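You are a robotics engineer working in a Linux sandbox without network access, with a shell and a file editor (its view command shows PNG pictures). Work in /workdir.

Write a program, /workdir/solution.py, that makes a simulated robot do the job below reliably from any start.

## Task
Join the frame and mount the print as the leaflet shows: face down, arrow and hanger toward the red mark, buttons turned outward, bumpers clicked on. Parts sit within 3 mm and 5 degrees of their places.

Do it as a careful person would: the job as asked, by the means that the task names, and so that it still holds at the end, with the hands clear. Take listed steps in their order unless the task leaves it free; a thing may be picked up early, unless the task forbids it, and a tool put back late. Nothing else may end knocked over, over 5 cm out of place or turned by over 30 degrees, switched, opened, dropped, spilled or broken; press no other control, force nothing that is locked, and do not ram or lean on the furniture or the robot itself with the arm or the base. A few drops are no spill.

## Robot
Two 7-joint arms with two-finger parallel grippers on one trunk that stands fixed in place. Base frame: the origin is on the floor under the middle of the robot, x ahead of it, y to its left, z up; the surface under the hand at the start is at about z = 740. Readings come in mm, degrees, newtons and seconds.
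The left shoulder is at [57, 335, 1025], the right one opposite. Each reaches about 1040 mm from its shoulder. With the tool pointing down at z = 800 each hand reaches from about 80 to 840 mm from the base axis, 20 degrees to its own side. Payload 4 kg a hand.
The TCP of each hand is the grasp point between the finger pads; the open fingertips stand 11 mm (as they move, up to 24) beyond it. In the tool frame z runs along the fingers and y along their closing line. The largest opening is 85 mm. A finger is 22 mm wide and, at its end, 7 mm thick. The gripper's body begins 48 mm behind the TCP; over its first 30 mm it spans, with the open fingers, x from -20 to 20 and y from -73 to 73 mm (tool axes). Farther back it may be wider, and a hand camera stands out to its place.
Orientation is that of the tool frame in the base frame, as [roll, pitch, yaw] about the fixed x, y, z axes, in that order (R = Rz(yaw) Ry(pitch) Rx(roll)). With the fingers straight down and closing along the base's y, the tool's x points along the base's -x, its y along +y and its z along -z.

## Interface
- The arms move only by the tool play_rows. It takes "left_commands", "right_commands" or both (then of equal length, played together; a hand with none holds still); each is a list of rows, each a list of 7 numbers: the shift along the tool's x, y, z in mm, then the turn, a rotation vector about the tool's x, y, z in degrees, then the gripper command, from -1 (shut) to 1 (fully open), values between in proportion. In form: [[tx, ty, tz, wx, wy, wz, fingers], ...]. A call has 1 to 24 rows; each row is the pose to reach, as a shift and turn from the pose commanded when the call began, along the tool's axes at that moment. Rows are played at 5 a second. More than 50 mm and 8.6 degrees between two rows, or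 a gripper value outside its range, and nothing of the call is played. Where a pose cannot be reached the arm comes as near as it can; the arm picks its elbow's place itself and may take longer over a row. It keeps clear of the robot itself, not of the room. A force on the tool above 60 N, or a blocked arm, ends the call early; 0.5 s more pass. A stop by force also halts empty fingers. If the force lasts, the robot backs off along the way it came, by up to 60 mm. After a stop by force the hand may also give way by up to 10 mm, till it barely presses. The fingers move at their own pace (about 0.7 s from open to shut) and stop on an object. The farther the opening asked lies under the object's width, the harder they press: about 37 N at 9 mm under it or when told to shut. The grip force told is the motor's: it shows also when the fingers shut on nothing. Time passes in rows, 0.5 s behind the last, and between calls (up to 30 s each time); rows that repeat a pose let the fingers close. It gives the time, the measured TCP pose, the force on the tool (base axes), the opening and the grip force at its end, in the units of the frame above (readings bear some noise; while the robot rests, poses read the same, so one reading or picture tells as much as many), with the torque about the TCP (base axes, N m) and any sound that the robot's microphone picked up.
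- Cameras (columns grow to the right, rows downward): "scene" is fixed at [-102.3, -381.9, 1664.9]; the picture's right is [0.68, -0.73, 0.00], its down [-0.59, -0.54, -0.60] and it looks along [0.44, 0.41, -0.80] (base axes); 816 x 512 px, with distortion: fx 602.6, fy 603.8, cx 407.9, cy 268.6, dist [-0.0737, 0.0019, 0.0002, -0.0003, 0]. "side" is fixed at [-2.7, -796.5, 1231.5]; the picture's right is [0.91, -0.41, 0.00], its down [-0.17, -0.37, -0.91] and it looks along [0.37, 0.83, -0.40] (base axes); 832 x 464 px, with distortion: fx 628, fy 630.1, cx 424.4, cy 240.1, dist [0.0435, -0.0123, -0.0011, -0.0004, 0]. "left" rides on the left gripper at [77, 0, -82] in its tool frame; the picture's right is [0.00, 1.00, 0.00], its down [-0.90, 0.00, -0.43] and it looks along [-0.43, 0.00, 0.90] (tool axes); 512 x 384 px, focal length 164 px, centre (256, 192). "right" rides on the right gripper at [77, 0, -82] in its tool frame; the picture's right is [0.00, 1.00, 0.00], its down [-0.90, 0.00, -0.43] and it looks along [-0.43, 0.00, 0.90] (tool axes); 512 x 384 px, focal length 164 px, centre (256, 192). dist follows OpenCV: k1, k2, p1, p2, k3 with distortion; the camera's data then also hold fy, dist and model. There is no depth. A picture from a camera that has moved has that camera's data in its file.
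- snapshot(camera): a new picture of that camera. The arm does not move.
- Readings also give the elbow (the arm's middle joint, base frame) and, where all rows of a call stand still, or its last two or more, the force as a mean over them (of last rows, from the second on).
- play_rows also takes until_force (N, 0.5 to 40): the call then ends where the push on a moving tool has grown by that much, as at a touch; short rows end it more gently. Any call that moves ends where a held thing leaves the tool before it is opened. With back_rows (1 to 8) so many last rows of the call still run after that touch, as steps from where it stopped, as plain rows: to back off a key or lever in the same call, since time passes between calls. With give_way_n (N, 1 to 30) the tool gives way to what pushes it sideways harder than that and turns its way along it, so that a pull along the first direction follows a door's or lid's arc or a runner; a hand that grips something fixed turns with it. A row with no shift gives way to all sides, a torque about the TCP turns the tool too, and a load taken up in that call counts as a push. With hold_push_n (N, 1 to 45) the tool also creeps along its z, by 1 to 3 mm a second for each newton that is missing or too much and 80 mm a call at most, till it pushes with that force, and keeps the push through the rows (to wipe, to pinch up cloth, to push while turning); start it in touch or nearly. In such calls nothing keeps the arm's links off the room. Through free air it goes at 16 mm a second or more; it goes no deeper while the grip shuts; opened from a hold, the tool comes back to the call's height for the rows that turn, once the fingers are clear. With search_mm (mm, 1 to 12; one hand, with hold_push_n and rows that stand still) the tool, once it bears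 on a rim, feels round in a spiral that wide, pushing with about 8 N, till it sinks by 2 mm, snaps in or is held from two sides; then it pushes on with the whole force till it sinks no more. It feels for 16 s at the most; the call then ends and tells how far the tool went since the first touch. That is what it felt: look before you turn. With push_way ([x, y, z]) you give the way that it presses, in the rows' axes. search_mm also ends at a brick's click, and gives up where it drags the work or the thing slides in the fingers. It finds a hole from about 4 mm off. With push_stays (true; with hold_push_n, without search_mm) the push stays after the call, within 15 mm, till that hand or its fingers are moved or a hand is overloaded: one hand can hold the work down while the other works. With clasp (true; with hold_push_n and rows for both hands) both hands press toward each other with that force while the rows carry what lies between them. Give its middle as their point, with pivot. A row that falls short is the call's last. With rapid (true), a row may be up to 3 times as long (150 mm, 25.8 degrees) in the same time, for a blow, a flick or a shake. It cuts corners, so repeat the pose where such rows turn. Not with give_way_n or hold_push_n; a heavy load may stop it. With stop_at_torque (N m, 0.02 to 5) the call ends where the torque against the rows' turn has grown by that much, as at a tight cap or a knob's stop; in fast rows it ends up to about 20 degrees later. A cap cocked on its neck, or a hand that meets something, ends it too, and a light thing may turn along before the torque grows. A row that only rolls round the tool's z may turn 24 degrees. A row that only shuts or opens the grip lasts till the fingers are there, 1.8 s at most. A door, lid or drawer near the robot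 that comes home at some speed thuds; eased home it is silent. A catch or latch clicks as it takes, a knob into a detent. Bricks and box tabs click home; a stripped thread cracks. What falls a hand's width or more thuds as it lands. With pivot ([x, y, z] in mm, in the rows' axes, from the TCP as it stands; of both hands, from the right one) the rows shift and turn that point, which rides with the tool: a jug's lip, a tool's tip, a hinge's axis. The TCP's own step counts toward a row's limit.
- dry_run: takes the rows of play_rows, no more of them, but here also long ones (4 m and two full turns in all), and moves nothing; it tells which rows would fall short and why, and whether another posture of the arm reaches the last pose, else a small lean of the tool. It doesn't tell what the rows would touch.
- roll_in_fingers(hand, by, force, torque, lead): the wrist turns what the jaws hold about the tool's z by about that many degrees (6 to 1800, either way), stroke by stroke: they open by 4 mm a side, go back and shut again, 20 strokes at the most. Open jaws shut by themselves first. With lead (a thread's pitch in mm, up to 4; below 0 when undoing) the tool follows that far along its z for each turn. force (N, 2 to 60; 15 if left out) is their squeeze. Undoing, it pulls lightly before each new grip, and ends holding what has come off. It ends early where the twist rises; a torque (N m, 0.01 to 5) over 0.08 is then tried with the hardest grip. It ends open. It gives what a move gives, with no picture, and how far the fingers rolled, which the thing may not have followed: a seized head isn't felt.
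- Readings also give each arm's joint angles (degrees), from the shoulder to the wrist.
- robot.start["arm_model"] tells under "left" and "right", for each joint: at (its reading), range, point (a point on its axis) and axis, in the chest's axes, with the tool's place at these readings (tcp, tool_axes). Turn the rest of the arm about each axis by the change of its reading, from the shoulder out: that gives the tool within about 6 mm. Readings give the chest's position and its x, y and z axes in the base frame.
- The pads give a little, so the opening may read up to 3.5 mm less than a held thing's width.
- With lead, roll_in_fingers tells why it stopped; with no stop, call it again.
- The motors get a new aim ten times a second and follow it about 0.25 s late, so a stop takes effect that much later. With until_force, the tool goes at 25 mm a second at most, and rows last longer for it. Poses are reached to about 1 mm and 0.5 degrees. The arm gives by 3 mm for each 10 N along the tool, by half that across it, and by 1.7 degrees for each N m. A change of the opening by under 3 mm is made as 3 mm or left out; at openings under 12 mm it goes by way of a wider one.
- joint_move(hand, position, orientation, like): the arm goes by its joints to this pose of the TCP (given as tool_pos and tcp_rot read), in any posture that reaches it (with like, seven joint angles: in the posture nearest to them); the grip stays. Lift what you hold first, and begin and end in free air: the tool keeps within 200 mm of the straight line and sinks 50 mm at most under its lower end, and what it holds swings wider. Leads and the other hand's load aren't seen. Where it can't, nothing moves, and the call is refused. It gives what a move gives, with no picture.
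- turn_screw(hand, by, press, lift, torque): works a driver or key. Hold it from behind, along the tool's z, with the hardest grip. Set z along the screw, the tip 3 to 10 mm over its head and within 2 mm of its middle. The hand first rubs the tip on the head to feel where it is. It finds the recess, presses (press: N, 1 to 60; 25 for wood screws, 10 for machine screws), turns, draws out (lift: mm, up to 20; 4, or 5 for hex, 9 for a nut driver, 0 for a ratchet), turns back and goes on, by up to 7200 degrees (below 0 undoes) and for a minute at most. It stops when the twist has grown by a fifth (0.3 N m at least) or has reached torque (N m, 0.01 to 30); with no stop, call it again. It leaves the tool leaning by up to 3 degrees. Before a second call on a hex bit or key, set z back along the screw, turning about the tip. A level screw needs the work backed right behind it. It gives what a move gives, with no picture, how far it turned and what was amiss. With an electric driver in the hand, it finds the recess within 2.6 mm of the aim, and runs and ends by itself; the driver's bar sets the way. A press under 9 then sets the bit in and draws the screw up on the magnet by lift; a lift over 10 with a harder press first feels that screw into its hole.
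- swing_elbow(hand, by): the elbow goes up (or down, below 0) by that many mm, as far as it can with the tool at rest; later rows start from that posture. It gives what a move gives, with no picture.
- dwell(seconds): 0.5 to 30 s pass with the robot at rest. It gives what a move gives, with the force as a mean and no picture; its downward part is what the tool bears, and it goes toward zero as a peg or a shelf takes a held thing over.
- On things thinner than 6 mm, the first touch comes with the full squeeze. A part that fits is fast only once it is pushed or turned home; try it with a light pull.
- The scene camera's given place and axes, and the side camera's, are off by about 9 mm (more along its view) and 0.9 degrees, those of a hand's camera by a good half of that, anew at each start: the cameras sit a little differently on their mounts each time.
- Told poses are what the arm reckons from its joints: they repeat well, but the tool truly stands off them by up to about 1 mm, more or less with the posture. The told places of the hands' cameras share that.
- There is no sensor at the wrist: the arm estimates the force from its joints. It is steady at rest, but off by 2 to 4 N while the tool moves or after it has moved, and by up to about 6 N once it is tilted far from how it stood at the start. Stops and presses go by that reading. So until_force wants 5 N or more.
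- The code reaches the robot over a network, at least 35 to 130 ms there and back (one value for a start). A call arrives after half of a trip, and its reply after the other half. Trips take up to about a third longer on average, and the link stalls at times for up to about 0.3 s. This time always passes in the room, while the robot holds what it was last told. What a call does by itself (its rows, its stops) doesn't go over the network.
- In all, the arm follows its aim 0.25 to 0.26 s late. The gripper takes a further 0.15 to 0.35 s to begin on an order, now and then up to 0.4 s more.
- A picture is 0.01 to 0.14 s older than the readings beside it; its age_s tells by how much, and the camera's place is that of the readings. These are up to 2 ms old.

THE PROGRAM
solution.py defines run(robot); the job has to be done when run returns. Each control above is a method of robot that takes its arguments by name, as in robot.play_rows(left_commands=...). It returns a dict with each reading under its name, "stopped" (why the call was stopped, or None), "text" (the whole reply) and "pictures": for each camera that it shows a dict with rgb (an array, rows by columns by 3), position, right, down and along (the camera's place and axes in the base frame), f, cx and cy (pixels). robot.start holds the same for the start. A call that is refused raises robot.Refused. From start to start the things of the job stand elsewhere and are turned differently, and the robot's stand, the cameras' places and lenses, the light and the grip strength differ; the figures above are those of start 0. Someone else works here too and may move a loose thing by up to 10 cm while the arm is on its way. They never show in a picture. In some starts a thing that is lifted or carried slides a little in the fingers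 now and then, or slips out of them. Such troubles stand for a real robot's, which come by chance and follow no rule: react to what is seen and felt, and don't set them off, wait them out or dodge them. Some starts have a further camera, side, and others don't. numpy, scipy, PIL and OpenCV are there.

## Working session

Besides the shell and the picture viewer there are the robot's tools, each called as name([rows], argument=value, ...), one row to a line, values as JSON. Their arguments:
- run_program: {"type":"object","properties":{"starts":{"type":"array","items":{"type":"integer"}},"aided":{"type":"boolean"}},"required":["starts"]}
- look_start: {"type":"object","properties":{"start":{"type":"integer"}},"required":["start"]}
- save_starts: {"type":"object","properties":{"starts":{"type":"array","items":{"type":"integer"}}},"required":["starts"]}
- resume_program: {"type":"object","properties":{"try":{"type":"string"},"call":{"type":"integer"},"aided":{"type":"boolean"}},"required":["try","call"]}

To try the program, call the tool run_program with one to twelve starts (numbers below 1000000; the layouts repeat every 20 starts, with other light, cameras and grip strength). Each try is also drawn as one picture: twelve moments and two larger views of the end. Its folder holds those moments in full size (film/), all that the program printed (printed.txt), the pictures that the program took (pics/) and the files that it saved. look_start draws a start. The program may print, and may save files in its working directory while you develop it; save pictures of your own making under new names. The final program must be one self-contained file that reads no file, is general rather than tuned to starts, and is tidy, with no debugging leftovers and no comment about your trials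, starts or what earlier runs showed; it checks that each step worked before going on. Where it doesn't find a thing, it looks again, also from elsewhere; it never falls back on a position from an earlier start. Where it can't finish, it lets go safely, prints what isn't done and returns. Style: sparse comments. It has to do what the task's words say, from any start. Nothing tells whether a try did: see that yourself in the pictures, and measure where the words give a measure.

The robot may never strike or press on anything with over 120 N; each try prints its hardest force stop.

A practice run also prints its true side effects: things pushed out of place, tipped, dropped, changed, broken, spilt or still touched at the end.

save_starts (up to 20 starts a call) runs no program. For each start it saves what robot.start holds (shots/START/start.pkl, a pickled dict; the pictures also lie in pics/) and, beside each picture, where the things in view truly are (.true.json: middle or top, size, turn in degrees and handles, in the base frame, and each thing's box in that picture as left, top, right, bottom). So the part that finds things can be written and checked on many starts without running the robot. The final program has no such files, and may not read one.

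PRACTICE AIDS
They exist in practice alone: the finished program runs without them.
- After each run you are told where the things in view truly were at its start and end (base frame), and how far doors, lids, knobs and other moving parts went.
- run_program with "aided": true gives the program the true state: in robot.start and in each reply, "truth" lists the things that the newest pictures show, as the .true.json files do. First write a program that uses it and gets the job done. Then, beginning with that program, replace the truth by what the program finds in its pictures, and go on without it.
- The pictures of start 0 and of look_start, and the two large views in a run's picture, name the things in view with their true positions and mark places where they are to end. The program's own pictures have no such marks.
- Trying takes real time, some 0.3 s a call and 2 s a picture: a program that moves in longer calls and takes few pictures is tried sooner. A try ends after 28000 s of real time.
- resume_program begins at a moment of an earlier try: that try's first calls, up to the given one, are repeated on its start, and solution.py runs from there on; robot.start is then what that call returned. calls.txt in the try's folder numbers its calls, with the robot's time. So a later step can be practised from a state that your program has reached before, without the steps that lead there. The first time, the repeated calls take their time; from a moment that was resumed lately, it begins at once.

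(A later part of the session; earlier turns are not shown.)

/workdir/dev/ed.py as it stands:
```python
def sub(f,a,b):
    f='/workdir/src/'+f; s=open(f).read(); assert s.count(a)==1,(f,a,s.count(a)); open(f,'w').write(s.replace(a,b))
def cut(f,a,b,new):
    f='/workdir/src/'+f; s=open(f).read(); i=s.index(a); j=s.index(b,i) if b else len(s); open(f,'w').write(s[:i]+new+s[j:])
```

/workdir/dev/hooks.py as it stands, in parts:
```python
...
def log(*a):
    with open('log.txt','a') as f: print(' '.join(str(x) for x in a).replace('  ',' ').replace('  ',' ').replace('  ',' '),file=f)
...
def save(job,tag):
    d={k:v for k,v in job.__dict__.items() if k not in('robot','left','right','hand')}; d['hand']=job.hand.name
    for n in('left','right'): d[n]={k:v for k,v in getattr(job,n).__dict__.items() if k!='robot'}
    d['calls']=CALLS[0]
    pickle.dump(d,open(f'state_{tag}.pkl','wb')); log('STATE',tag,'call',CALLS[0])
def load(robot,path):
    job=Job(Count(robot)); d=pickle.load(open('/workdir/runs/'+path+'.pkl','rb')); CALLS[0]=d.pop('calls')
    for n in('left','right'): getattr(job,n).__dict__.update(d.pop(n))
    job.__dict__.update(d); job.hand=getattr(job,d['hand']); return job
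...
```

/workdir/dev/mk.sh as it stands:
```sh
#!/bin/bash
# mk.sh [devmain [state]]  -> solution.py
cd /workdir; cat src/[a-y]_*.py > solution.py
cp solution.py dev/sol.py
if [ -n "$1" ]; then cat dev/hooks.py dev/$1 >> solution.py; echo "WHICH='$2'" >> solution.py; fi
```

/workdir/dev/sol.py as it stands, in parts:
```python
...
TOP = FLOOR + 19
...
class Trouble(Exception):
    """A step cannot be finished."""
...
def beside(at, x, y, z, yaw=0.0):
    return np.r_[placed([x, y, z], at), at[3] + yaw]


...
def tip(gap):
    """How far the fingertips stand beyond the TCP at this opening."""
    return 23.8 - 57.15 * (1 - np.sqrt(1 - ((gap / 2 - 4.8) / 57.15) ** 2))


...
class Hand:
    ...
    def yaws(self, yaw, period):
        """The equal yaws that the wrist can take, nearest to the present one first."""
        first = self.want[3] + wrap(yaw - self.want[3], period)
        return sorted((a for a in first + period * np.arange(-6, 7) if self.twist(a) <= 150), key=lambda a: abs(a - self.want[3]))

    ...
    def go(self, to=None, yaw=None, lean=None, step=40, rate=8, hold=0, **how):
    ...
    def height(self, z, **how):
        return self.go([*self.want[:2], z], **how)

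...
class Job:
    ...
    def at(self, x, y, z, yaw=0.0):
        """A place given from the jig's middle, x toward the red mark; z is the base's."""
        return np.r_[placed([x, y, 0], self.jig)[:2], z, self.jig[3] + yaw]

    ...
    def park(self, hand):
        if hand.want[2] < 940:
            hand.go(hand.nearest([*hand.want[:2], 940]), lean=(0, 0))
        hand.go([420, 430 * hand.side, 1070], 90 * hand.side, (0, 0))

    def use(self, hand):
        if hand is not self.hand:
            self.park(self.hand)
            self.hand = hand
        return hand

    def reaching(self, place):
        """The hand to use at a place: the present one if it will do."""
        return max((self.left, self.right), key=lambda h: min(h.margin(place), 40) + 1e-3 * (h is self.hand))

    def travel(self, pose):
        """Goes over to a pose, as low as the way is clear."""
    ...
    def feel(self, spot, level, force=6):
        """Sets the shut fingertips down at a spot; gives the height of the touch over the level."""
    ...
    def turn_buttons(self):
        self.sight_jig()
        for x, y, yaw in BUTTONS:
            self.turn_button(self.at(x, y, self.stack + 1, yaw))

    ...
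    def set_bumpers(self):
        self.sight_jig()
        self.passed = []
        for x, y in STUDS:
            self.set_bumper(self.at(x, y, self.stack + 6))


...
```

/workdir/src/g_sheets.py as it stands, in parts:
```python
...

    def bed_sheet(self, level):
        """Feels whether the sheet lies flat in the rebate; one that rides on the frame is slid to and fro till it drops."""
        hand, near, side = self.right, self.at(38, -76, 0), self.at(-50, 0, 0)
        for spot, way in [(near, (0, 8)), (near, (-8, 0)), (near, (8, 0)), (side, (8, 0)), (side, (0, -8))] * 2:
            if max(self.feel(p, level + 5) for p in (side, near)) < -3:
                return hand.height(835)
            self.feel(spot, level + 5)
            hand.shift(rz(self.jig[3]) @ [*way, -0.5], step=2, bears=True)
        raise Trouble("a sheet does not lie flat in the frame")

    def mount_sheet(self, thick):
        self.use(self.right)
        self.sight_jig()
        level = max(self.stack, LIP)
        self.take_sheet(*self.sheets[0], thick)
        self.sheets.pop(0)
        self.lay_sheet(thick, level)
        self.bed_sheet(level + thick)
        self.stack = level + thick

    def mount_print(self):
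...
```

```bash
cd /workdir; awk '/STATE 5/{f=1} f' runs/038_start0/log.txt | sed "s/ q \[.*//; s/ T \[[^]]*\]//" | cut -c1-200 | head -90; ls runs/038_start0/film
```

```text
STATE 5 call 503
#504 r [417.97 28.54 880. -89.99 0. 0. ] err [-0.07 0.66 -0.5 -0.01 -0.2 -0.2 ] gap 85.2 F [ 2.9 -1.2 -0.4]
VIEW 60 right [417.92 28.66 879.23 -90.2 -0.1 -0.2 ]
jig [-0.27 -0.11 0. -0.04] 0.9847328244274809
#507 r [417.69 48.43 930. -90.03 0. 0. ] err [ 0.41 0.37 -0. -0.17 -0.2 -0.2 ] gap 85.2 F [2.4 0.4 1.4]
#508 l [424.17 343.04 960. 89.97 0. 0. ] err [ 0.61 1.44 -0.1 -0.17 -0. -0.5 ] gap 25.9 F [ 2.4 -0.3 1.5]
#509 l [424.17 343.04 920.67 89.97 0. 0. ] err [ 0.81 0.94 -0.48 -0.07 -0. -0.2 ] gap 25.9 F [ 0. -0.7 3.5]
#510 l [424.17 343.04 885.67 89.97 0. 0. ] err [ 0.01 1.04 -0.38 -0.07 -0. -0.2 ] gap 25.9 F [0.3 0.4 2.6] {'until_force': 7}
#511 l [424.17 343.04 885.67 89.97 0. 0. ] err [-0.29 1.04 -0.38 0.03 -0. 0. ] gap 1.2 F [0. 0.6 3.1] {'bears': True}
#512 l [ 424.17 343.04 1025.67 89.97 0. 0. ] err [ 0.11 0.24 -0.18 -0.07 -0. -0.2 ] gap 1.2 F [0. 0.1 0.1]
#514 l [ 424.17 343.04 1025.67 269.97 0. 0. ] err [-0.09 0.04 -0.28 -0.17 -0. -0.1 ] gap 1.2 F [-0.4 -0.2 -0.7]
#515 r [ 424.09 198.37 1055. -90.03 90. -0.05] err [ 0.71 0.13 0.4 -0.07 -0. -0.11] gap 25.6 F [4.8 3.4 2.1]
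#516 r [424.09 213.37 995. -90.03 90. -0.05] err [ 0.51 -0.07 -0.7 -0.19 0.16 -0.11] gap 25.6 F [3.4 3.9 1.8]
#517 r [424.11 243.37 995. -90.03 90. -0.05] err [-0.41 0.53 -0. 0.03 0. 0.05] gap 25.6 F [2.1 3.3 2.7] {'until_force': 7}
#518 r [424.11 243.37 995. -90.03 90. -0.05] err [-0.61 0.53 -0.1 0.03 0. 0.05] gap 1.2 F [1.8 3.2 2.6] {'bears': True}
edge 1.2
#519 l [ 424.14 343.05 1025.59 269.92 -0. -0.03] err [ 0.14 0.13 -0.19 -0.12 -0. -0.07] gap 30.0 F [ 0.8 0.3 -0.1] {'bears': True}
#520 l [ 424.17 343.04 1085.67 269.97 0. 0. ] err [ 0.01 0.04 -0.58 -0.17 -0. -0.2 ] gap 30.0 F [-1.3 -1.2 0.8]
#522 l [ 420. 430. 1070. 90. 0. 0.] err [-0.02 -0.31 -0.5 -0.1 -0.1 0. ] gap 30.0 F [-0.2 -0.5 2.5]
#523 r [424.11 243.37 995. -90.03 90. -0.05] err [-0.41 0.43 -0.2 -0.07 -0. -0.11] gap 1.2 F [1.8 2.6 1.8]
#524 r [423.98 18.43 930. -90.03 90. -0.05] err [-0.08 0.37 -0.1 -0.07 0. 0.05] gap 1.2 F [3.7 4.9 1.8]
#525 r [ 455.65 -31.59 930. -180.03 75. -0.04] err [ 0.05 -0.51 0.3 0.06 -0.1 0.21] gap 1.2 F [2.5 3.6 1.9]
#526 r [ 463.97 -43.49 905.13 -186.41 65.19 5.24] err [ 0.43 -0.11 -0.03 -0.03 -0.29 -0.03] gap 1.2 F [3.5 3.4 3. ]
#527 r [ 463.97 -43.49 873.13 -186.41 65.19 5.24] err [ 0.33 0.59 0.47 -0.16 0.21 -0.06] gap 1.2 F [3.6 4.5 2.4]

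#528 r [ 463.97 -43.49 858.13 -186.41 65.19 5.24] err [-0.27 0.59 0.27 -0.2 0.01 0.03] gap 1.2 F [3.2 3.7 2.7] {'bears': True}
#529 r [ 473.47 -43.5 858.13 -186.41 65.19 5.24] err [-0.27 0.3 -0.43 -0.2 0.01 0.03] gap 1.2 F [3.2 3.2 2.5] {'bears': True}
#530 r [ 458.64 -43.49 854.66 -180.03 65. -0.04] err [-0.64 0.29 0.44 -0.23 0.3 -0.14] gap 1.2 F [2.5 3.4 3.8] {'bears': True}
#531 r [ 456.64 -35.49 852.66 -180.03 65. -0.04] err [-0.24 0.19 0.74 -0.2 0.4 0.03] gap 1.2 F [3.5 2.9 2.2] {'bears': True}
#532 r [ 456.14 -35.49 850.16 -180.03 65. -0.04] err [ 0.16 -0.01 0.64 -0.32 0.6 0.13] gap 1.6 F [2.8 2.4 3.4] {'bears': True}
#533 r [ 456.14 -35.49 850.16 -180.03 65. -0.04] err [-0.24 0.69 -0.06 -0.07 0.2 -0.08] gap 40.0 F [1.9 2.5 0.5] {'bears': True}
#534 r [ 455.64 -35.9 833.67 -180.03 58. -0.03] err [-0.04 0.3 -0.27 -0.02 0.2 0.1 ] gap 40.0 F [ 3.4 3.4 -0.2] {'bears': True}
#535 r [ 455.65 -34.98 819.09 -180.03 48. -0.03] err [-0.85 0.48 0.11 0.08 0.1 -0.05] gap 40.0 F [2.8 3. 1.8] {'bears': True}
#536 r [ 455.65 -30.1 810.8 -180.03 30. -0.02] err [-0.15 0.3 1.2 -0.22 0.1 0.09] gap 40.0 F [1. 1.3 3.8] {'bears': True}
#537 r [ 455.65 -26.15 804.89 -180.03 15. -0.01] err [-0.45 -0.05 1.6 0.13 -0.2 0.03] gap 40.4 F [0.7 0.4 6.1] {'bears': True}
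#538 r [ 455.65 -24.59 804.74 -180.03 0. 0. ] err [-0.15 0.49 0.26 0.33 0.1 0. ] gap 40.0 F [0.8 0.3 2.6] {'bears': True}
#539 r [ 455.65 -24.59 801.74 -180.03 0. 0. ] err [-0.55 0.59 1.66 0.33 0.1 0.1 ] gap 40.0 F [2. 1. 4.1] {'bears': True}
#540 r [ 455.65 -20.59 801.74 -180.03 0. 0. ] err [-0.35 -0.11 1.36 0.23 -0.2 0.1 ] gap 40.0 F [ 0.9 -0.6 3.8] {'bears': True}
#541 r [ 455.65 -20.59 835. -180.03 0. 0. ] err [-0.55 -0.01 0.2 0.23 0. 0. ] gap 40.0 F [2.7 0.1 1. ]
#542 r [ 455.65 -20.59 835. -180.03 0. 0. ] err [-0.75 0.49 0.1 0.23 -0. 0.1 ] gap 40.0 F [ 3.6 -0.2 0.6]
#543 r [ 367.69 48.46 824.6 -180.03 0. 0. ] err [-0.09 0.74 0.4 0.23 -0.2 -0.2 ] gap 40.0 F [ 1. -0.7 -0.4]
#544 r [ 367.67 48.68 824.72 -179.96 -0.06 -0.06] err [-0.17 0.72 0.28 0.16 0.06 0.06] gap 0.0 F [ 0.6 -1.1 0.9] {'bears': True}
#545 r [ 367.69 48.46 793.6 -180.03 0. 0. ] err [-0.19 -0.06 11.7 0.23 -0. -0. ] gap 0.0 F [ 0.3 -0.7 2.4] {'until_force': 6} TOUCH
felt 4.699999999999932
#546 r [ 367.5 48.4 824.6 -180.03 0. 0. ] err [-0.2 0.2 0.8 -0.27 -0. -0.1 ] gap 0.0 F [ 1.9 1.9 -0.7]
#547 r [ 455.65 -27.59 824.6 -180.03 0. 0. ] err [ 0.15 -0.71 -0.9 -0.27 0.1 0.2 ] gap 0.0 F [ 0.6 -0.6 0.9]
#548 r [ 455.69 -27.8 824.33 -180.11 0.03 0.06] err [-0.39 -0.2 -0.53 -0.19 -0.13 -0.06] gap 0.0 F [ 0.8 -0.6 1.9] {'bears': True}
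#549 r [ 455.65 -27.59 793.6 -180.03 0. 0. ] err [-0.05 -0.01 4.3 -0.27 -0.1 0. ] gap 0.0 F [ 0.7 -0.1 2.6] {'until_force': 6} TOUCH
felt -2.7000000000000455
#550 r [ 455.6 -27.6 824.6 -180.03 0. 0. ] err [ 0.1 0.2 0.5 0.23 0. -0.1 ] gap 0.0 F [ 1.6 1.2 -0.3]
#551 r [ 455.65 -27.59 824.6 -180.03 0. 0. ] err [ 0.05 0.19 -0.6 0.23 -0.1 -0. ] gap 0.0 F [ 2.2 0.5 -0.4]
#552 r [ 455.65 -27.59 824.6 -180.03 0. 0. ] err [ 0.05 0.19 -0.6 0.23 -0.1 -0. ] gap 0.0 F [ 2.3 0.5 -0.4] {'bears': True}
#553 r [ 455.65 -27.59 793.6 -180.03 0. 0. ] err [-0.05 0.19 4.3 0.23 -0.1 -0. ] gap 0.0 F [2.5 0.2 2.5] {'until_force': 6} TOUCH
felt -2.7000000000000455
#554 r [ 455.6 -19.4 797.4 -180.03 0. 0. ] err [-0.3 -0.7 0.5 -0.27 0.2 0.3 ] gap 0.0 F [ 1. -0.9 3.6] {'bears': True}
#555 r [ 455.6 -19.4 824.6 -180.03 0. 0. ] err [-0.3 0.5 0. -0.17 0.4 0.3 ] gap 0.0 F [ 3.5 -0.7 0.2]
#556 r [ 367.69 48.46 824.6 -180.03 0. 0. ] err [-0.29 -0.06 0.1 -0.17 -0.1 -0.2 ] gap 0.0 F [ 1.8 -0.5 -0.6]
#557 r [ 367.61 48.44 824.63 -180.08 -0.03 -0.06] err [ 0.09 0.16 0.07 -0.12 0.13 0.06] gap 0.0 F [ 0.9 -0.7 -0.1] {'bears': True}
#558 r [ 367.69 48.46 793.6 -180.03 0. 0. ] err [ 0.11 0.24 12.1 -0.17 -0. 0. ] gap 0.0 F [ 2.4 -1.4 0.3] {'until_force': 6} TOUCH
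felt 5.099999999999909
#559 r [ 367.8 48.7 824.6 -180.03 0. 0. ] err [-0.2 -0.4 -0.8 -0.07 0.1 -0.1 ] gap 0.0 F [ 2.4 -0.4 0.3]
#560 r [ 455.65 -27.59 824.6 -180.03 0. 0. ] err [ 0.35 0.59 -0.4 -0.07 0.2 0.2 ] gap 0.0 F [3.1 0.3 2.2]
#561 r [ 455.75 -27.41 824.48 -180.05 0.06 0.06] err [ 0.25 0.01 -0.38 -0.15 -0.06 -0.06] gap 0.0 F [2.7 0.1 0.6] {'bears': True}
#562 r [ 455.65 -27.59 793.6 -180.03 0. 0. ] err [ 0.05 0.39 4.4 -0.17 -0. 0. ] gap 0.0 F [ 1.9 -0.6 1.1] {'until_force': 6} TOUCH
felt -2.6000000000000227
#563 r [ 455.7 -27.2 824.6 -180.03 0. 0. ] err [-0.2 -1. -0.1 0.43 -0. -0. ] gap 0.0 F [1.7 1.7 1.2]
#564 r [ 455.65 -27.59 824.6 -180.03 0. 0. ] err [ 0.15 -0.61 -0.1 0.33 -0. -0. ] gap 0.0 F [1.7 1.6 1.2]
#565 r [ 455.65 -27.59 824.6 -180.03 0. 0. ] err [ 0.15 -0.71 -0.2 0.33 -0. -0. ] gap 0.0 F [1.7 1.6 1.2] {'bears': True}
#566 r [ 455.65 -27.59 793.6 -180.03 0. 0. ] err [ 0.25 -0.11 4.5 0.33 -0. -0. ] gap 0.0 F [ 1.9 -0.7 0.9] {'until_force': 6} TOUCH
felt -2.5
#567 r [ 447.9 -27.7 797.6 -180.03 0. 0. ] err [-0.1 -0.1 0.4 -0.17 0.1 -0.1 ] gap 0.0 F [1.5 1.2 2.7] {'bears': True}
#568 r [ 447.9 -27.7 824.6 -180.03 0. 0. ] err [-0.5 -0.5 -0.1 -0.17 0.1 -0.1 ] gap 0.0 F [0.9 0.3 1.7]
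#569 r [ 367.69 48.46 824.6 -180.03 0. 0. ] err [-0.19 -0.06 -0.1 -0.27 -0.1 -0.2 ] gap 0.0 F [ 2.7 -0.1 -0.4]
#570 r [ 367.64 48.44 824.57 -180.11 -0.03 -0.06] err [-0.34 0.06 -0.27 -0.09 0.13 -0.04] gap 0.0 F [ 1.2 -0.6 -0.5] {'bears': True}
#571 r [ 367.69 48.46 793.6 -180.03 0. 0. ] err [ 0.01 0.34 11.8 -0.17 0.1 -0.1 ] gap 0.0 F [2.4 0.6 0.1] {'until_force': 6} TOUCH
felt 4.7999999999999545
#572 r [ 367.7 48.8 824.6 -180.03 0. 0. ] err [-0.2 0.2 0.3 0.33 -0.1 0.1 ] gap 0.0 F [0.6 1.7 1.9]
#573 r [ 455.65 -27.59 824.6 -180.03 0. 0. ] err [ 0.05 -0.41 -0.3 0.43 -0. 0.4 ] gap 0.0 F [ 0.9 1.4 -1.6]
#574 r [ 455.66 -27.71 824.51 -179.88 -0. 0.12] err [ 0.14 -0.59 -0.11 -0.32 -0.1 0.08] gap 0.0 F [ 0. 1.6 -1. ] {'bears': True}
#575 r [ 455.65 -27.59 793.6 -180.03 0. 0. ] err [ 0.05 -0.81 3.6 -0.17 -0.1 0.3 ] gap 0.0 F [1.8 1.7 2.8] {'until_force': 6} TOUCH
felt -3.400000000000091
#576 r [ 455.7 -28.4 824.6 -180.03 0. 0. ] err [-0.2 1. 0.7 -0.17 0.2 -0.1 ] gap 0.0 F [1.3 1.5 0.6]
#577 r [ 455.65 -27.59 824.6 -180.03 0. 0. ] err [ 0.15 -0.21 0.5 -0.17 0.2 -0.1 ] gap 0.0 F [1. 1.1 0.6]
#578 r [ 455.65 -27.59 824.6 -180.03 0. 0. ] err [ 0.15 -0.31 0.4 -0.17 0.2 -0.1 ] gap 0.0 F [1. 1. 0.5] {'bears': True}
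#579 r [ 455.65 -27.59 793.6 -180.03 0. 0. ] err [ 0.15 0.59 3.8 -0.17 0.2 -0.1 ] gap 0.0 F [3.3 0.3 2.4] {'until_force': 6} TOUCH
felt -3.2000000000000455
#580 r [ 463.8 -27. 796.9 -180.03 0. 0. ] err [-0.1 -0.7 0. 0.33 -0.2 -0.4 ] gap 0.0 F [-0.4 1.3 1. ] {'bears': True}
#581 r [ 463.8 -27. 824.6 -180.03 0. 0. ] err [-0.7 0.1 0.6 0.43 -0.1 -0.5 ] gap 0.0 F [ 1.9 -0.7 0.7]
#582 r [ 367.69 48.46 824.6 -180.03 0. 0. ] err [-0.99 -0.06 -0.4 0.33 -0.4 -0. ] gap 0.0 F [ 1.8 -0.2 1.9]
#583 r [ 367.4 48.44 824.48 -179.93 -0.12 -0. ] err [-0.2 -0.34 -0.28 0.33 -0.18 0.1 ] gap 0.0 F [1.8 0.1 0.9] {'bears': True}
00_0s.png
01_36s.png
02_74s.png
03_116s.png
04_167s.png
05_230s.png
06_324s.png
07_448s.png
08_618s.png
09_723s.png
10_846s.png
11_958s.png
```

View /workdir/runs/038_start0/film.png

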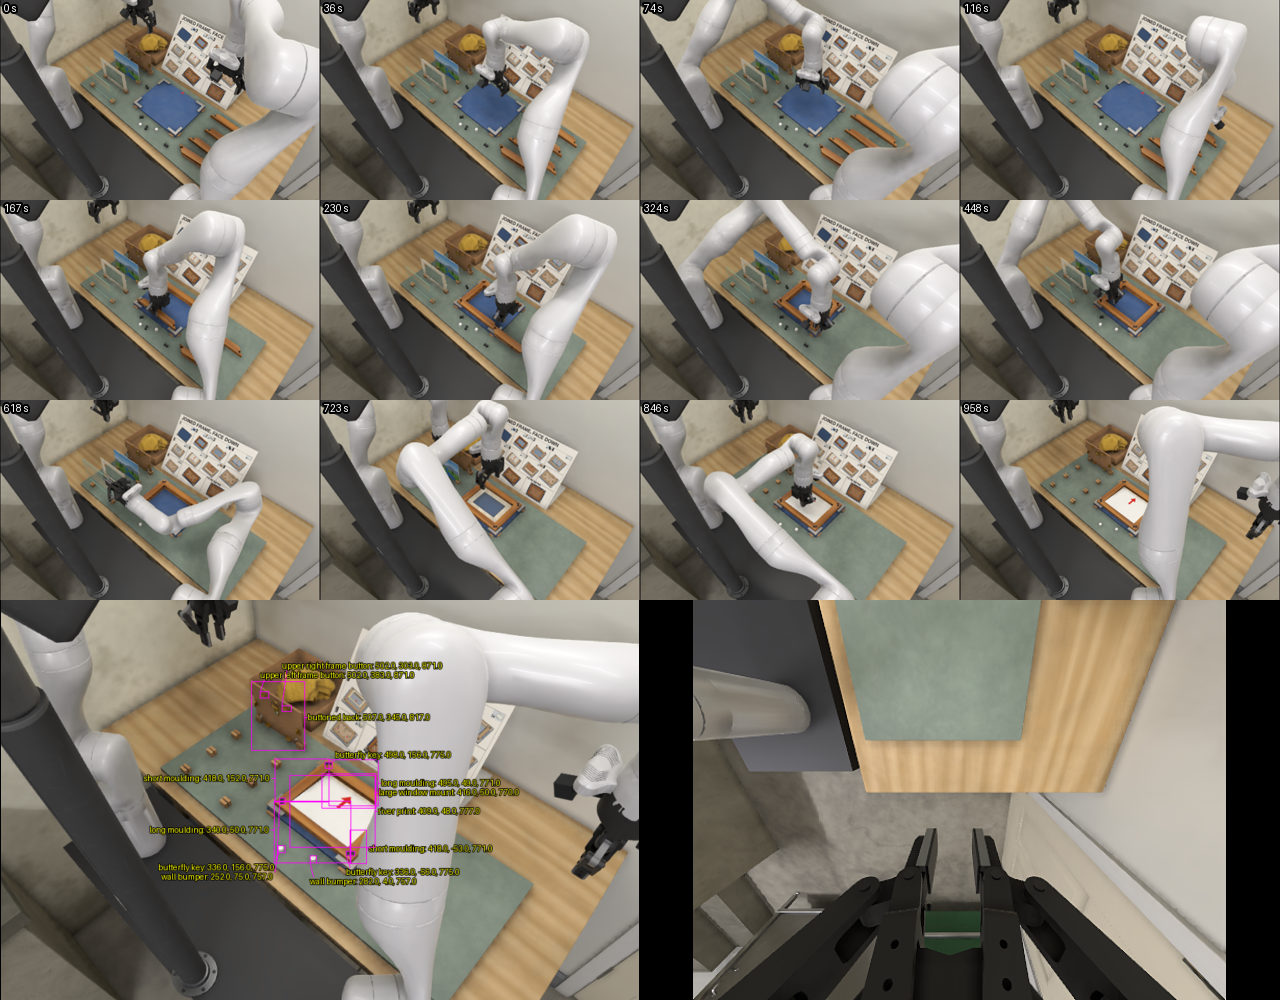

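```bash
cd /workdir; awk '/STATE 5/{f=1} f' runs/038_start0/log.txt | grep felt | awk '{printf "%.1f ",$2}'; echo; grep -v '^#' runs/038_start0/log.txt | grep -v '^VIEW' | cut -c1-170 | awk '/STATE 5/{exit} !/^specks/' | sed -n '1,200p' | awk '/STATE|gain|right \[|left \[|examined|socket c|sheets|named|edge/'; ls -l --time-style=full-iso runs/038_start0/{v1.pkl,state_*,log.txt,film.png} runs/033_start{21,35}/{v1.pkl,log.txt} | awk '{print $7,$9}'; tail -3 runs/038_start0/calls.txt | cut -c1-100
```

```text
4.7 -2.7 -2.7 5.1 -2.6 -2.5 4.8 -3.4 -3.2 4.7 -3.1 4.9 4.8 -2.8 5.0 4.8 -2.6 -2.7 4.9 -3.0 -2.7 4.8 -3.2 -3.3 4.7 -2.9 4.9 4.9 -2.9 4.7 
gain [0.91 0.89 0.89]
right [417.48 49.52 770. -0.06] [ 2.57 -3.24 0.04 0.42 0.3 -0.02] 0.9954545454545455 [0. 0. 0.1] 0.045847613
gain [0.98 0.95 0.95]
left [416.19 49.23 770. 0. ] [-3.45 2.31 -3.1 0.45 -0.44 0.36] 0.9734848484848485 [-1.28 -0.29 0.5 ] 0.046261005
sheets [ 6.31 294.61 0.51 -78.56 295.17 0.48 91.64 295.61 0.45 -165.18 295.46 0.44]
named [-165.18 295.46 0. -78.56 295.17 0. 6.31 294.61 1. 91.64 295.61 0. ]
STATE 9 call 67
STATE 8 call 212
examined [251.18 -80.93 752. ] 0.61138767 [252.64 -79.83 752. 92. ] 0
plan 0.21499999999999994 left [252.64 -79.83 782.3 92. -0. -0. ] 19.0 None
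socket colour 0.03245824
examined [256.92 44.03 752. ] 0.6640005 [257.53 42.39 752. 24. ] 0
plan 0.345 left [257.53 42.39 782.3 204. 0. -0. ] 19.0 None
socket colour 0.029366296
examined [283.49 100.57 752. ] 0.6605166 [283.7 98.36 752. 140. ] 0
plan 0.025 left [283.7 98.36 782.3 140. -0. -0. ] 19.0 None
socket colour 0.030458393
examined [431.05 209.56 752. ] 0.667479 [429.43 208.57 752. 64. ] 0
plan 3.0426081112512366 left [429.43 208.57 782.3 52. -0. 0. ] 22.74241043471967 None
examined [402.87 49.49 762. 0.15] 0.78250504 [403.57 48.41 762. 88. ] 0
plan 0.23499999999999993 left [403.57 48.41 792.3 88. -0. 0. ] 19.0 None
socket colour 0.022303687
STATE 7 call 429
edge 1.9
STATE 6 call 467
edge 1.6
02:15:24.495275267 runs/033_start21/log.txt
02:13:29.734342024 runs/033_start21/v1.pkl
02:15:41.780634741 runs/033_start35/log.txt
02:13:44.417181156 runs/033_start35/v1.pkl
00:00:00.000000000 runs/038_start0/film.png
03:00:17.108671739 runs/038_start0/log.txt
02:54:36.742097754 runs/038_start0/state_5.pkl
02:52:52.328802022 runs/038_start0/state_6.pkl
02:51:13.105159932 runs/038_start0/state_7.pkl
02:44:09.560630929 runs/038_start0/state_8.pkl
02:39:34.422526385 runs/038_start0/state_9.pkl
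02:38:13.850057746 runs/038_start0/v1.pkl
675 956.3 s play_rows
676 957.1 s play_rows
677 957.9 s play_rows
```

```bash
cd /workdir/dev && python3 - <<'E'
from ed import *
cut('g_sheets.py','    def bed_sheet(','    def mount_sheet(','''    def sweep(self, way, wall):
        """Both fingertips slide inward over one side of the frame, and push a sheet that rides on it into the rebate."""
        side = self.at(0, 0, TOP, way)
        start, end = beside(side, wall + 32, 0, tip(70)), beside(side, wall + 10, 0, 0)
        hand = self.use(self.reaching(start + [0, 0, 20, 0]))
        hand.opening = 70
        self.travel(np.r_[start[:2], start[2] + 16, hand.yaws(side[3], 360)[0] if hand.yaws(side[3], 360) else hand.yaws(side[3], 180)[0], 0, 0])
        hand.height(start[2] - 4, step=3, until_force=6)
        log('sweep', way, hand.pose[2] - start[2])
        hand.go([*end[:2], hand.pose[2] - 0.3], step=3, until_force=12)
        hand.height(828)

    def lies_flat(self, level):
        hand = self.use(self.right)
        self.travel(np.r_[self.at(0, 0, max(hand.want[2], 828))[:3], hand.yaws(self.jig[3], 90)[0], 0, 0])
        flat = all(self.feel(self.at(x, y, 0), level) < 2.5 for x, y in ((-50, 0), (38, -76)))
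        hand.height(835)
        return flat

    def bed_sheet(self, level):
        for way, wall in ((180, 66), (270, 91), (0, 66), (90, 91)) * 3:
            if self.lies_flat(level):
                return
            self.sweep(way, wall)
        raise Trouble("a sheet does not lie flat in the frame")

''')
sub('g_sheets.py','hand.yaws(side[3], 360)[0] if hand.yaws(side[3], 360) else hand.yaws(side[3], 180)[0]','hand.yaws(side[3], 180)[0]')
E
cat > s2.py <<'E'
def pr(job,tag):
    o=job.hand.robot.snapshot(camera='scene')
    log('TRUE',tag,[(t['name'][:7],t['centre'],t.get('yaw'),t.get('tilt'),t.get('foot_top_z')) for t in o.get('truth',[]) if 'print' in t['name'] or 'joining jig' in t['name']],job.right.pose,job.left.pose)
def wrapm(n):
    f=getattr(Job,n)
    def g(s,*a):
        r=f(s,*a); pr(s,n); return r
    setattr(Job,n,g)
for n in 'turn_round','take_sheet','lay_sheet','sweep': wrapm(n)
def run(robot):
    job=load(robot,'038_start0/state_5')
    job.mount_print(); save(job,4); job.mount_sheet(3); save(job,3); job.turn_buttons(); save(job,2); job.set_bumpers(); save(job,1)
    job.park(job.hand)
E
cd ..; dev/mk.sh s2.py
```

```text
(no output)
```

resume_program(try="038_start0", call=503, aided=true)

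```text
start 0: the program crashed; ended at 956 s after 184 calls; force stops 0; side effects: none; picture: runs/039_start0/film.png
truly, at the start (base frame, mm): long moulding middle [515.0, -250.0, 761.0], turned -90.0 degrees; long moulding middle [355.0, -250.0, 761.0], turned -90.0 degrees; short moulding middle [435.0, -250.0, 761.0], turned -90.0 degrees; short moulding middle [285.0, -215.0, 761.0], turned 96.0 degrees; butterfly key middle [283.0, 99.0, 758.0], turned -40.0 degrees; butterfly key middle [429.0, 209.0, 758.0], turned -117.0 degrees; butterfly key middle [257.0, 43.0, 758.0], turned 26.0 degrees; butterfly key middle [252.0, -80.0, 758.0], turned -90.0 degrees; acrylic sheet middle [252.0, 345.0, 817.0], turned -90.0 degrees; large window mount middle [338.0, 345.0, 817.0], turned -90.0 degrees; river print middle [423.0, 345.0, 817.0], turned 90.0 degrees; buttoned back middle [507.0, 345.0, 817.0], turned -90.0 degrees; wall bumper middle [252.0, 75.0, 757.0], turned -90.0 degrees; wall bumper middle [282.0, 4.0, 757.0], turned -77.0 degrees; upper right frame button middle [504.0, 303.0, 871.0], turned to -0.0 degrees (shut 90.0, open 0.0); upper left frame button middle [504.0, 383.0, 871.0], turned to -0.0 degrees (shut 90.0, open 0.0)
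truly, at the end (base frame, mm): long moulding middle [494.0, 49.0, 771.0], turned 90.0 degrees; long moulding middle [340.0, 50.0, 771.0], turned -90.0 degrees; short moulding middle [417.0, 152.0, 771.0], turned 180.0 degrees; short moulding middle [417.0, -52.0, 771.0], turned 0.0 degrees; butterfly key middle [336.0, 156.0, 775.0], turned 44.0 degrees; butterfly key middle [498.0, -56.0, 775.0], turned -136.0 degrees; butterfly key middle [336.0, -56.0, 775.0], turned -45.0 degrees; butterfly key middle [498.0, 156.0, 775.0], turned -45.0 degrees; acrylic sheet middle [416.0, 51.0, 768.0], turned -90.0 degrees; large window mount middle [416.0, 51.0, 770.0], turned -90.0 degrees; river print middle [416.0, 50.0, 771.0], turned -90.0 degrees; buttoned back middle [416.0, 51.0, 776.0], turned -90.0 degrees; wall bumper middle [252.0, 75.0, 757.0], turned -90.0 degrees; wall bumper middle [282.0, 4.0, 757.0], turned -77.0 degrees; left frame button middle [418.0, 130.0, 779.0], turned to 0.0 degrees (shut 90.0, open 0.0); upper left frame button middle [470.0, 89.0, 779.0], turned to 0.0 degrees (shut 90.0, open 0.0)
truly, parts that move: upper right frame button turns from 90 (shut) to 0 (open) degrees: -0 at the start, -0 to 90 on the way, 90 at the end; upper left frame button turns from 90 (shut) to 0 (open) degrees: -0 at the start, -0 to -0 on the way, 0 at the end; right frame button turns from 90 (shut) to 0 (open) degrees: 0 at the start, 0 to 90 on the way, 90 at the end; lower right frame button turns from 90 (shut) to 0 (open) degrees: 0 at the start, 0 to 90 on the way, 90 at the end; lower left frame button turns from 90 (shut) to 0 (open) degrees: 0 at the start, 0 to 90 on the way, 90 at the end; left frame button turns from 90 (shut) to 0 (open) degrees: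 0 at the start, 0 to 0 on the way, 0 at the end
Traceback (most recent call last):
  File "solution.py", line 1455, in run
    job.mount_print(); save(job,4); job.mount_sheet(3); save(job,3); job.turn_buttons(); save(job,2); job.set_bumpers(); save(job,1)
                                                                     ~~~~~~~~~~~~~~~~^^
  File "solution.py", line 1319, in turn_buttons
    self.turn_button(self.at(x, y, self.stack + 1, yaw))
    ~~~~~~~~~~~~~~~~^^^^^^^^^^^^^^^^^^^^^^^^^^^^^^^^^^^^
  File "solution.py", line 1311, in turn_button
    self.swing_button(button, left)
    ~~~~~~~~~~~~~~~~~^^^^^^^^^^^^^^
  File "solution.py", line 1288, in swing_button
    hand.go(beside(button, -5, 0, 47), yaw)
    ~~~~~~~^^^^^^^^^^^^^^^^^^^^^^^^^^^^^^^^
  File "solution.py", line 178, in go
    raise Trouble(f"the {self.name} hand cannot reach where it was sent")
<run_path>.Trouble: the right hand cannot reach where it was sent
```

```bash
cd /workdir; grep -v '^#' runs/039_start0/log.txt | grep -v '^VIEW' | cut -c1-260; tail -8 runs/039_start0/log.txt | cut -c1-420
```

```text
jig [-0.55 -0.42 0. -0.05] 0.9923664122137404
TRUE turn_round [('river p', [422.0, 342.0, 957.0], -90.0, 90, [892.0, 1022.0]), ('joining', [418.0, 49.0, 761.0], -90.0, 0, [752.0, 770.0])] [417.5 48.5 930.2 -90.2 -0.2 -0.2] [ 423.28 342.29 1025.5 270.1 -0. 0. ]
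edge 1.2
TRUE take_sheet [('river p', [410.0, 60.0, 905.0], -85.0, 15, [880.0, 931.0]), ('joining', [418.0, 49.0, 761.0], -90.0, 0, [752.0, 770.0])] [ 456. -32.2 930.2 -180.05 74.9 -0.33] [ 419.78 429.59 1069.5 90.2 -0.1 0.1 ]
[('river p', [411.0, 43.0, 842.0], -80.0, 27), ('buttone', [507.0, 345.0, 817.0], -90.0, 92)]
TRUE lay_sheet [('river p', [408.0, 50.0, 777.0], -89.0, 5, [770.0, 783.0]), ('joining', [418.0, 50.0, 761.0], -90.0, 0, [752.0, 770.0])] [ 455. -20.7 834.8 -180.1 0.1 -0. ] [ 419.78 429.59 1069.5 90.2 -0.1 0.1 ]
felt 9.799999999999955
sweep 180 1.0291803737220562
TRUE sweep [('river p', [417.0, 49.0, 771.0], -90.0, 0, [770.0, 772.0]), ('joining', [418.0, 50.0, 761.0], -90.0, 0, [752.0, 770.0])] [ 342.3 47.8 826.8 -180.1 -0.3 -0.2] [ 419.78 429.59 1069.5 90.2 -0.1 0.1 ]
felt -0.3000000000000682
felt -0.3000000000000682
jig [0.2 0.35 0. 0.04] 0.9770992366412213
arrow 436 [29.02 -0.16 0. ]
STATE 4 call 570
jig [-0. -0.01 0. -0. ] 0.9770992366412213
edge 3.1
TRUE take_sheet [('river p', [417.0, 49.0, 771.0], -90.0, 0, [770.0, 772.0])] [ 455.1 -31.5 930. -179.97 74.9 -0.37] [ 419.78 429.59 1069.5 90.2 -0.1 0.1 ]
[('buttone', [419.0, 49.0, 842.0], -85.0, 27)]
TRUE lay_sheet [('river p', [417.0, 50.0, 771.0], -90.0, 0, [770.0, 771.0])] [ 455.4 -20.4 835. -180. -0.2 -0.1] [ 419.78 429.59 1069.5 90.2 -0.1 0.1 ]
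felt -0.40000000000009095
felt -0.5
STATE 3 call 609
jig [ 0.02 0.04 0. -0.01] 0.9618320610687023
button [-1.37 1.16 0. ] 90.25779189957342 1.0
button [-1.14 1.54 0. ] -0.14539222961099085 1.0
button [-1.43 -1.38 0. ] 89.24053129807226 1.0
button [-1.23 -1.38 0. ] 0.11093224719741102 1.0
button [ 1.69 -1.6 0. ] 90.045808924916 1.0
button [ 1.72 -1.03 0. ] 0.08937645414604845 1.0
button [ 1.57 -1.27 0. ] 89.24414350699504 0.92
button [ 2.11 -0.99 0. ] -0.15481642856232725 1.0
button [0.88 1.52 0. ] 89.16659828368392 1.0
#679 r [440.64 88.51 828. -0.01 0. 0. ] err [ 0.46 -0.11 -0. 0.01 0. -0.2 ] gap 7.9 F [ 1.9 1.6 -0.2] T [-0.26 0.43 -0.06] q [ 80 63 70 79 121 -78 -8]
#680 r [494.65 127.49 828. -0.01 0. 0. ] err [-0.35 -0.09 -0. 0.01 -0.2 -0.1 ] gap 7.9 F [1.3 0. 0.1] T [ 0.05 0.22 -0.11] q [ 71 68 68 61 121 -83 -17]
#681 r [494.65 127.49 823. -0.01 0. 0. ] err [ 0.15 -0.29 0.7 0.01 -0. -0.2 ] gap 7.9 F [ 1.3 -0.1 -0.5] T [ 0.01 0.25 -0.1 ] q [ 71 68 68 61 120 -83 -16]
VIEW 13 right [494.59 127.1 822.87 0. -0. -0.2 ]
button [0.88 1.52 0. ] 89.16659828368392 1.0
#685 r [ 411.13 128.32 823. -179.18 0. 0. ] err [ 5.97 0.08 0.3 11.68 -0.08 -0.12] gap 7.9 F [1. 0.4 1.4] T [-0.1 0.34 -0.01] ['right hand out of reach, approached as far as the arm can: row 2 (row 2: joint 7 at its end (1 is at the shoul'] q [ 85 83 102 75 94 -103 -176]
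#686 r [ 411.13 128.32 823. -179.18 0. 0. ] err [ 5.97 -0.02 0.3 11.68 -0.08 -0.12] gap 7.9 F [0.9 0.4 1.4] T [-0.1 0.32 -0.01] ['right hand out of reach, approached as far as the arm can: row 1 (row 1: joint 7 at its end (1 is at the shoul'] q [ 85 83 102 76 94 -103 -176]
#687 r [ 411.13 128.32 823. -179.18 0. 0. ] err [ 5.97 0.08 0.3 11.68 -0.08 -0.12] gap 7.9 F [1. 0.4 1.4] T [-0.09 0.32 -0.01] ['right hand out of reach, approached as far as the arm can: row 1 (row 1: joint 7 at its end (1 is at the shoul'] q [ 85 83 102 76 94 -103 -176]
```

```bash
cd /workdir; awk '/STATE 7/{f=1} /STATE 5/{exit} f' runs/038_start0/log.txt | grep -E '^#[0-9]+ r|STATE' | sed -E 's/ err.* q / q /' | cut -c1-130 | awk 'NR<14 || NR%4==0 || /STATE/ || (NR>36 && NR<48)'; echo; grep -E '^#[0-9]+ r|STATE' runs/039_start0/log.txt | sed -E 's/ err.* q / q /' | cut -c1-130 | awk 'NR%7==0 || /STATE/'; python3 - <<'E'
import pickle
m=pickle.load(open('/workdir/shots/0/start.pkl','rb'))['arm_model']['right']; print(m['range'])
E
```

```text
STATE 7 call 429
#432 r [417.92 29.53 880. -89.85 0. 0. ] q [ 28 39 -28 87 20 59 29]
#435 r [418.04 48.89 930. -90.02 0. 0. ] q [ 30 38 -29 80 18 67 29]
#436 r [252.9 199.73 915. -90.02 90. -0.03] q [ 6 91 -60 131 38 -54 63]
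#437 r [252.91 214.73 855. -90.02 90. -0.03] q [ 7 99 -57 124 45 -52 64]
#438 r [252.92 244.73 855. -90.02 90. -0.03] q [ 11 99 -58 120 43 -52 62]
#439 r [252.92 244.73 855. -90.02 90. -0.03] q [ 10 99 -59 120 44 -52 62]
#440 r [252.92 244.73 905. -90.02 90. -0.03] q [ 11 92 -62 124 36 -53 62]
#441 r [308.03 18.93 930. -90.02 90. -0.03] q [-35 92 -61 139 66 -25 45]
#442 r [ 456.01 -31.12 930. -180.02 75. -0.02] q [-43 87 -81 115 21 19 -16]
#443 r [ 464.34 -43.02 905.63 -186.4 65.19 5.26] q [-40 78 -77 109 16 28 -24]
#444 r [ 464.34 -43.02 873.63 -186.4 65.19 5.26] q [-40 82 -74 109 18 26 -21]
#445 r [ 464.34 -43.02 854.63 -186.4 65.19 5.26] q [-40 84 -73 109 18 25 -20]
#448 r [ 457.01 -35.02 849.16 -180.02 65. -0.02] q [-39 83 -71 115 23 15 -16]
#452 r [ 456.01 -34.51 819.09 -180.02 48. -0.02] q [-28 66 -60 114 20 13 -24]
#456 r [ 456.01 -24.12 801.74 -180.02 0. 0. ] q [ 22 45 -25 93 24 47 -58]
#460 r [ 368.04 48.91 821.6 -180.02 0. 0. ] q [ 35 42 -26 95 23 48 -70]
#464 r [ 456.01 -27.12 821.6 -180.02 0. 0. ] q [ 21 44 -27 93 24 50 -57]
STATE 6 call 467
#468 r [418.03 28.89 880. -90.02 0. 0. ] q [ 17 46 -50 87 38 65 15]
#471 r [417.97 48.54 930. -89.99 0. 0. ] q [ 19 45 -53 79 36 73 16]
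#472 r [339.38 199.02 915. -89.99 90. 0.02] q [ 1 81 -54 120 55 -46 36]
#473 r [339.38 214.02 855. -89.99 90. 0.02] q [ 4 89 -50 114 60 -48 37]
#474 r [339.37 244.02 855. -89.99 90. 0.02] q [ 7 89 -52 111 58 -47 36]
#475 r [339.37 244.02 855. -89.99 90. 0.02] q [ 7 89 -52 111 58 -47 36]
#476 r [339.37 244.02 905. -89.99 90. 0.02] q [ 7 83 -54 114 52 -46 36]
#477 r [339.41 18.53 930. -89.99 90. 0.02] q [-29 78 -50 134 84 -40 22]
#478 r [ 455.98 -31.45 930. -179.99 75. 0.01] q [ -27 56 -40 116 109 -46 -114]
#479 r [ 464.31 -43.35 905.63 -186.37 65.19 5.29] q [ -21 51 -32 110 118 -48 -136]
#480 r [ 464.31 -43.35 873.63 -186.37 65.19 5.29] q [ -20 55 -32 110 118 -46 -132]
#481 r [ 464.31 -43.35 856.63 -186.37 65.19 5.29] q [ -20 58 -31 109 118 -45 -130]
#485 r [ 456.48 -35.35 848.66 -179.99 65. 0.01] q [ -24 60 -38 115 109 -35 -111]
#489 r [ 455.98 -29.96 810.8 -179.99 30. 0.01] q [ 12 40 -11 111 131 -28 -157]
#493 r [ 455.98 -20.45 801.74 -179.99 0. 0. ] q [ 72 57 63 95 125 -65 -174]
#497 r [ 368.04 48.37 824.06 -180.08 0.03 -0. ] q [ 92 72 91 97 108 -88 -175]
#501 r [ 456.11 -27.23 823.6 -179.96 0.09 0.06] q [ 78 72 89 95 108 -88 -163]

#524 r [423.86 243.06 995. -90.04 90. -0.07] q [ 61 58 40 107 43 -100 -38]
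#533 r [ 458.35 -43.81 854.66 -180.04 65. -0.05] q [ 15 52 21 116 90 -81 -104]
#540 r [ 455.36 -26.47 804.89 -180.04 15. -0.01] q [ 55 44 40 105 122 -49 -162]
#548 r [ 367.41 48.16 819.6 -180.04 0. 0. ] q [ 93 74 93 98 106 -90 -174]
#555 r [ 341.41 48.18 796.9 -180.04 0. 0. ] q [ 96 76 91 102 104 -88 -175]
#563 r [ 367.2 47.7 819.6 -180.04 0. 0. ] q [ 92 73 91 98 107 -89 -175]
STATE 4 call 570
#573 r [417.61 48.47 930. -90. 0. 0. ] q [ 85 57 85 83 124 -89 -94]
#580 r [ 455.61 -31.53 930. -180. 75. 0. ] q [ 14 48 21 118 89 -90 -106]
#589 r [ 456.11 -35.43 852.16 -180. 65. 0. ] q [ 18 53 23 117 88 -82 -104]
#596 r [ 455.61 -24.53 801.74 -180. 0. 0. ] q [ 72 57 63 95 125 -65 -174]
#604 r [ 367.61 48.47 791.6 -180. 0. 0. ] q [ 92 76 90 98 104 -88 -174]
STATE 3 call 609
#610 r [417.61 28.47 880. -90. 0. 0. ] q [ 84 60 83 90 120 -84 -88]
#621 r [465.26 9.57 801.2 0.99 0. 0. ] q [ 73 60 63 89 124 -68 3]
#630 r [472.05 -84.95 823. -45.01 0. 0. ] q [ 70 58 73 99 120 -71 -26]
#639 r [ 421.01 -28.99 801.2 -179.25 0. 0. ] q [ 83 74 90 102 106 -86 -161]
#648 r [363.61 -68.48 828. -90.01 0. 0. ] q [ 89 62 86 114 115 -76 -68]
#657 r [366.93 10.21 801.2 0.99 0. 0. ] q [ 88 57 70 104 120 -66 5]
#668 r [362.14 84.8 823. -89.26 0. 0. ] q [ 93 68 83 92 112 -83 -94]
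#675 r [440.64 88.51 828. -0.01 0. 0. ] q [ 79 63 70 79 120 -78 -8]
#687 r [ 411.13 128.32 823. -179.18 0. 0. ] q [ 85 83 102 76 94 -103 -176]
[[-175.0, 175.0], [-126.0, 126.0], [-175.0, 175.0], [2.0, 145.0], [-175.0, 175.0], [-117.0, 117.0], [-175.0, 175.0]]
```

```bash
cd /workdir; ls -d runs/0[12]* | tr '\n' ' '; echo; for r in runs/02[1-5]_*; do n=$(grep -c '^edge' $r/log.txt); [ $n -gt 0 ] && { echo "$r"; awk '/^edge/{f=1;c=0} f&&/^#[0-9]+ r/{ if($0~/ 75\. /&&c==0){sub(/.* q /,""); a=$0;c=1} else if(c==1&&$0~/ 0\. +0\. \] err/){sub(/.* q /,""); print "   ",a,"->",$0; f=0} }' $r/log.txt; }; done
```

```text
runs/010_start0 runs/011_start0 runs/012_start0 runs/013_start0 runs/013_start1 runs/013_start2 runs/014_start1 runs/014_start2 runs/014_start3 runs/014_start4 runs/015_start1 runs/015_start3 runs/015_start4 runs/016_start4 runs/017_start4 runs/018_start6 runs/018_start8 runs/019_start13 runs/019_start4 runs/019_start6 runs/019_start8 runs/020_start6 runs/021_start6 runs/022_start6 runs/023_start0 runs/023_start1 runs/023_start10 runs/023_start13 runs/023_start16 runs/023_start2 runs/023_start3 runs/023_start5 runs/023_start7 runs/023_start8 runs/024_start1 runs/025_start7 runs/026_start1 runs/027_start7 runs/028_start13 runs/029_start16 
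runs/023_start0
runs/023_start1
    [-39 80 -73 106 -11 25 13] -> [ 30 46 -7 85 6 50 -39]
    [-39 80 -73 106 -11 25 13] -> [ 30 46 -7 84 6 50 -39]
    [-38 76 -68 106 -25 27 25] -> [ 35 46 1 85 -1 49 -33]
    [-36 72 -64 105 -33 30 32] -> [ 37 46 5 85 -5 50 -31]
runs/023_start10
    [-26 82 -75 103 -7 14 6] -> [ 40 53 -4 68 4 59 -45]
    [-26 81 -75 103 -8 15 6] -> [ 41 53 -3 69 3 58 -44]
    [-25 77 -70 103 -29 16 26] -> [ 46 53 7 69 -6 59 -38]
    [-24 75 -66 103 -43 18 38] -> [ 49 53 12 69 -12 59 -35]
runs/023_start13
    [-39 79 -72 106 -13 25 15] -> [ 31 46 -6 85 5 50 -38]
    [-39 79 -73 106 -11 26 13] -> [ 31 46 -6 85 6 50 -39]
    [-38 76 -68 106 -24 27 25] -> [ 34 46 0 85 -1 50 -34]
    [-37 72 -64 106 -34 30 33] -> [ 37 46 5 85 -5 50 -30]
runs/023_start16
    [-39 80 -73 105 -9 26 12] -> [ 30 46 -8 85 7 50 -40]
    [-40 81 -74 105 -6 26 9] -> [ 29 46 -10 84 9 50 -41]
    [-38 77 -69 105 -21 27 22] -> [ 34 46 -1 85 1 50 -35]
    [-37 73 -64 105 -32 30 32] -> [ 37 46 4 85 -4 50 -31]
runs/023_start2
runs/023_start3
    [-28 82 -76 113 -6 6 6] -> [ 47 49 2 78 -2 53 -45]
    [-28 82 -76 113 -4 6 4] -> [ 45 49 -1 78 1 53 -46]
    [-27 80 -75 113 -28 6 27] -> [ 51 49 11 79 -10 54 -38]
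    [-27 79 -73 113 -44 7 42] -> [ 55 49 17 78 -16 55 -34]
runs/023_start7
    [-46 81 -75 105 -3 32 7] -> [ 21 44 -14 90 14 47 -40]
    [-46 81 -75 105 -4 32 8] -> [ 21 44 -14 90 13 47 -40]
    [-44 77 -70 105 -15 33 19] -> [ 26 44 -6 90 6 46 -34]
    [-43 73 -65 105 -25 35 27] -> [ 29 43 -1 91 1 46 -30]
runs/023_start8
    [-26 81 -75 103 -10 15 9] -> [ 40 53 -3 68 3 59 -44]
    [-26 81 -74 103 -14 15 13] -> [ 42 53 -1 68 1 59 -42]
    [-25 77 -70 102 -31 17 27] -> [ 45 53 7 69 -7 59 -37]
    [-24 74 -65 103 -44 20 39] -> [ 48 53 12 68 -12 60 -35]
```

```bash
cd /workdir; grep -n -A32 'def take_sheet' runs/023_start1/solution.py | sed -n '18,34p'; awk '/^edge/{c++} c==2' runs/023_start1/log.txt | head -6 | sed -E 's/ err.* q / q /'; tail -12 runs/023_start0/log.txt | sed -E 's/ F \[.*T \[[^]]*\]//' | cut -c1-330 | head -8
```

```text
edge False 1.6
[('large window mount', [388.0, 345.0, 817.0], -90.0, 89, None)]
#369 r [388.37 244.76 905. -89.97 90. 0.05] q [ -4 105 -80 107 36 -16 70]
#370 r [388.49 19.43 930. -89.97 90. 0.05] q [-41 107 -81 125 40 5 68]
#371 r [ 505.52 -30.51 930. -179.97 75. 0.04] q [-39 80 -73 106 -11 25 13]
#372 r [ 513.85 -42.4 905.63 -186.35 65.19 5.31] q [-34 70 -64 99 -13 34 2]
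#305 r [417.52 48.59 930. -90.04 0. 0. ] err [ 0.58 -0.29 0.1 -0.06 0.1 0.1 ] gap 85.2 q [ 26 39 -35 80 23 68 26]
#306 r [252.62 199.03 915. -90.04 90. -0.06] err [-0.12 -0.43 0.1 0.01 -0.07 -0.1 ] gap 25.9 q [ 7 88 -57 131 40 -57 59]
#307 r [252.63 214.03 855. -90.04 90. -0.06] err [-0.03 0.17 -0. 0.16 -0.16 0.06] gap 25.9 q [ 8 96 -54 125 47 -55 59]
#308 r [252.65 244.03 855. -90.04 90. -0.06] err [-0.05 0.27 0.8 0.18 -0.14 0.06] gap 25.9 {'until_force': 7} q [ 12 96 -55 121 44 -55 58]
#309 r [252.65 244.03 855. -90.04 90. -0.06] err [-0.05 0.27 0.9 -0.02 0.08 0.06] gap 1.9 {'bears': True} q [ 12 96 -56 120 45 -55 58]
edge False 1.9
[('acrylic sheet', [252.0, 345.0, 817.0], -90.0, 90, None)]
#311 r [252.65 244.03 905. -90.04 90. -0.06] err [-0.45 0.97 -0.8 0.14 -0. 0.22] gap 1.9 q [ 12 90 -59 124 38 -55 58]
```

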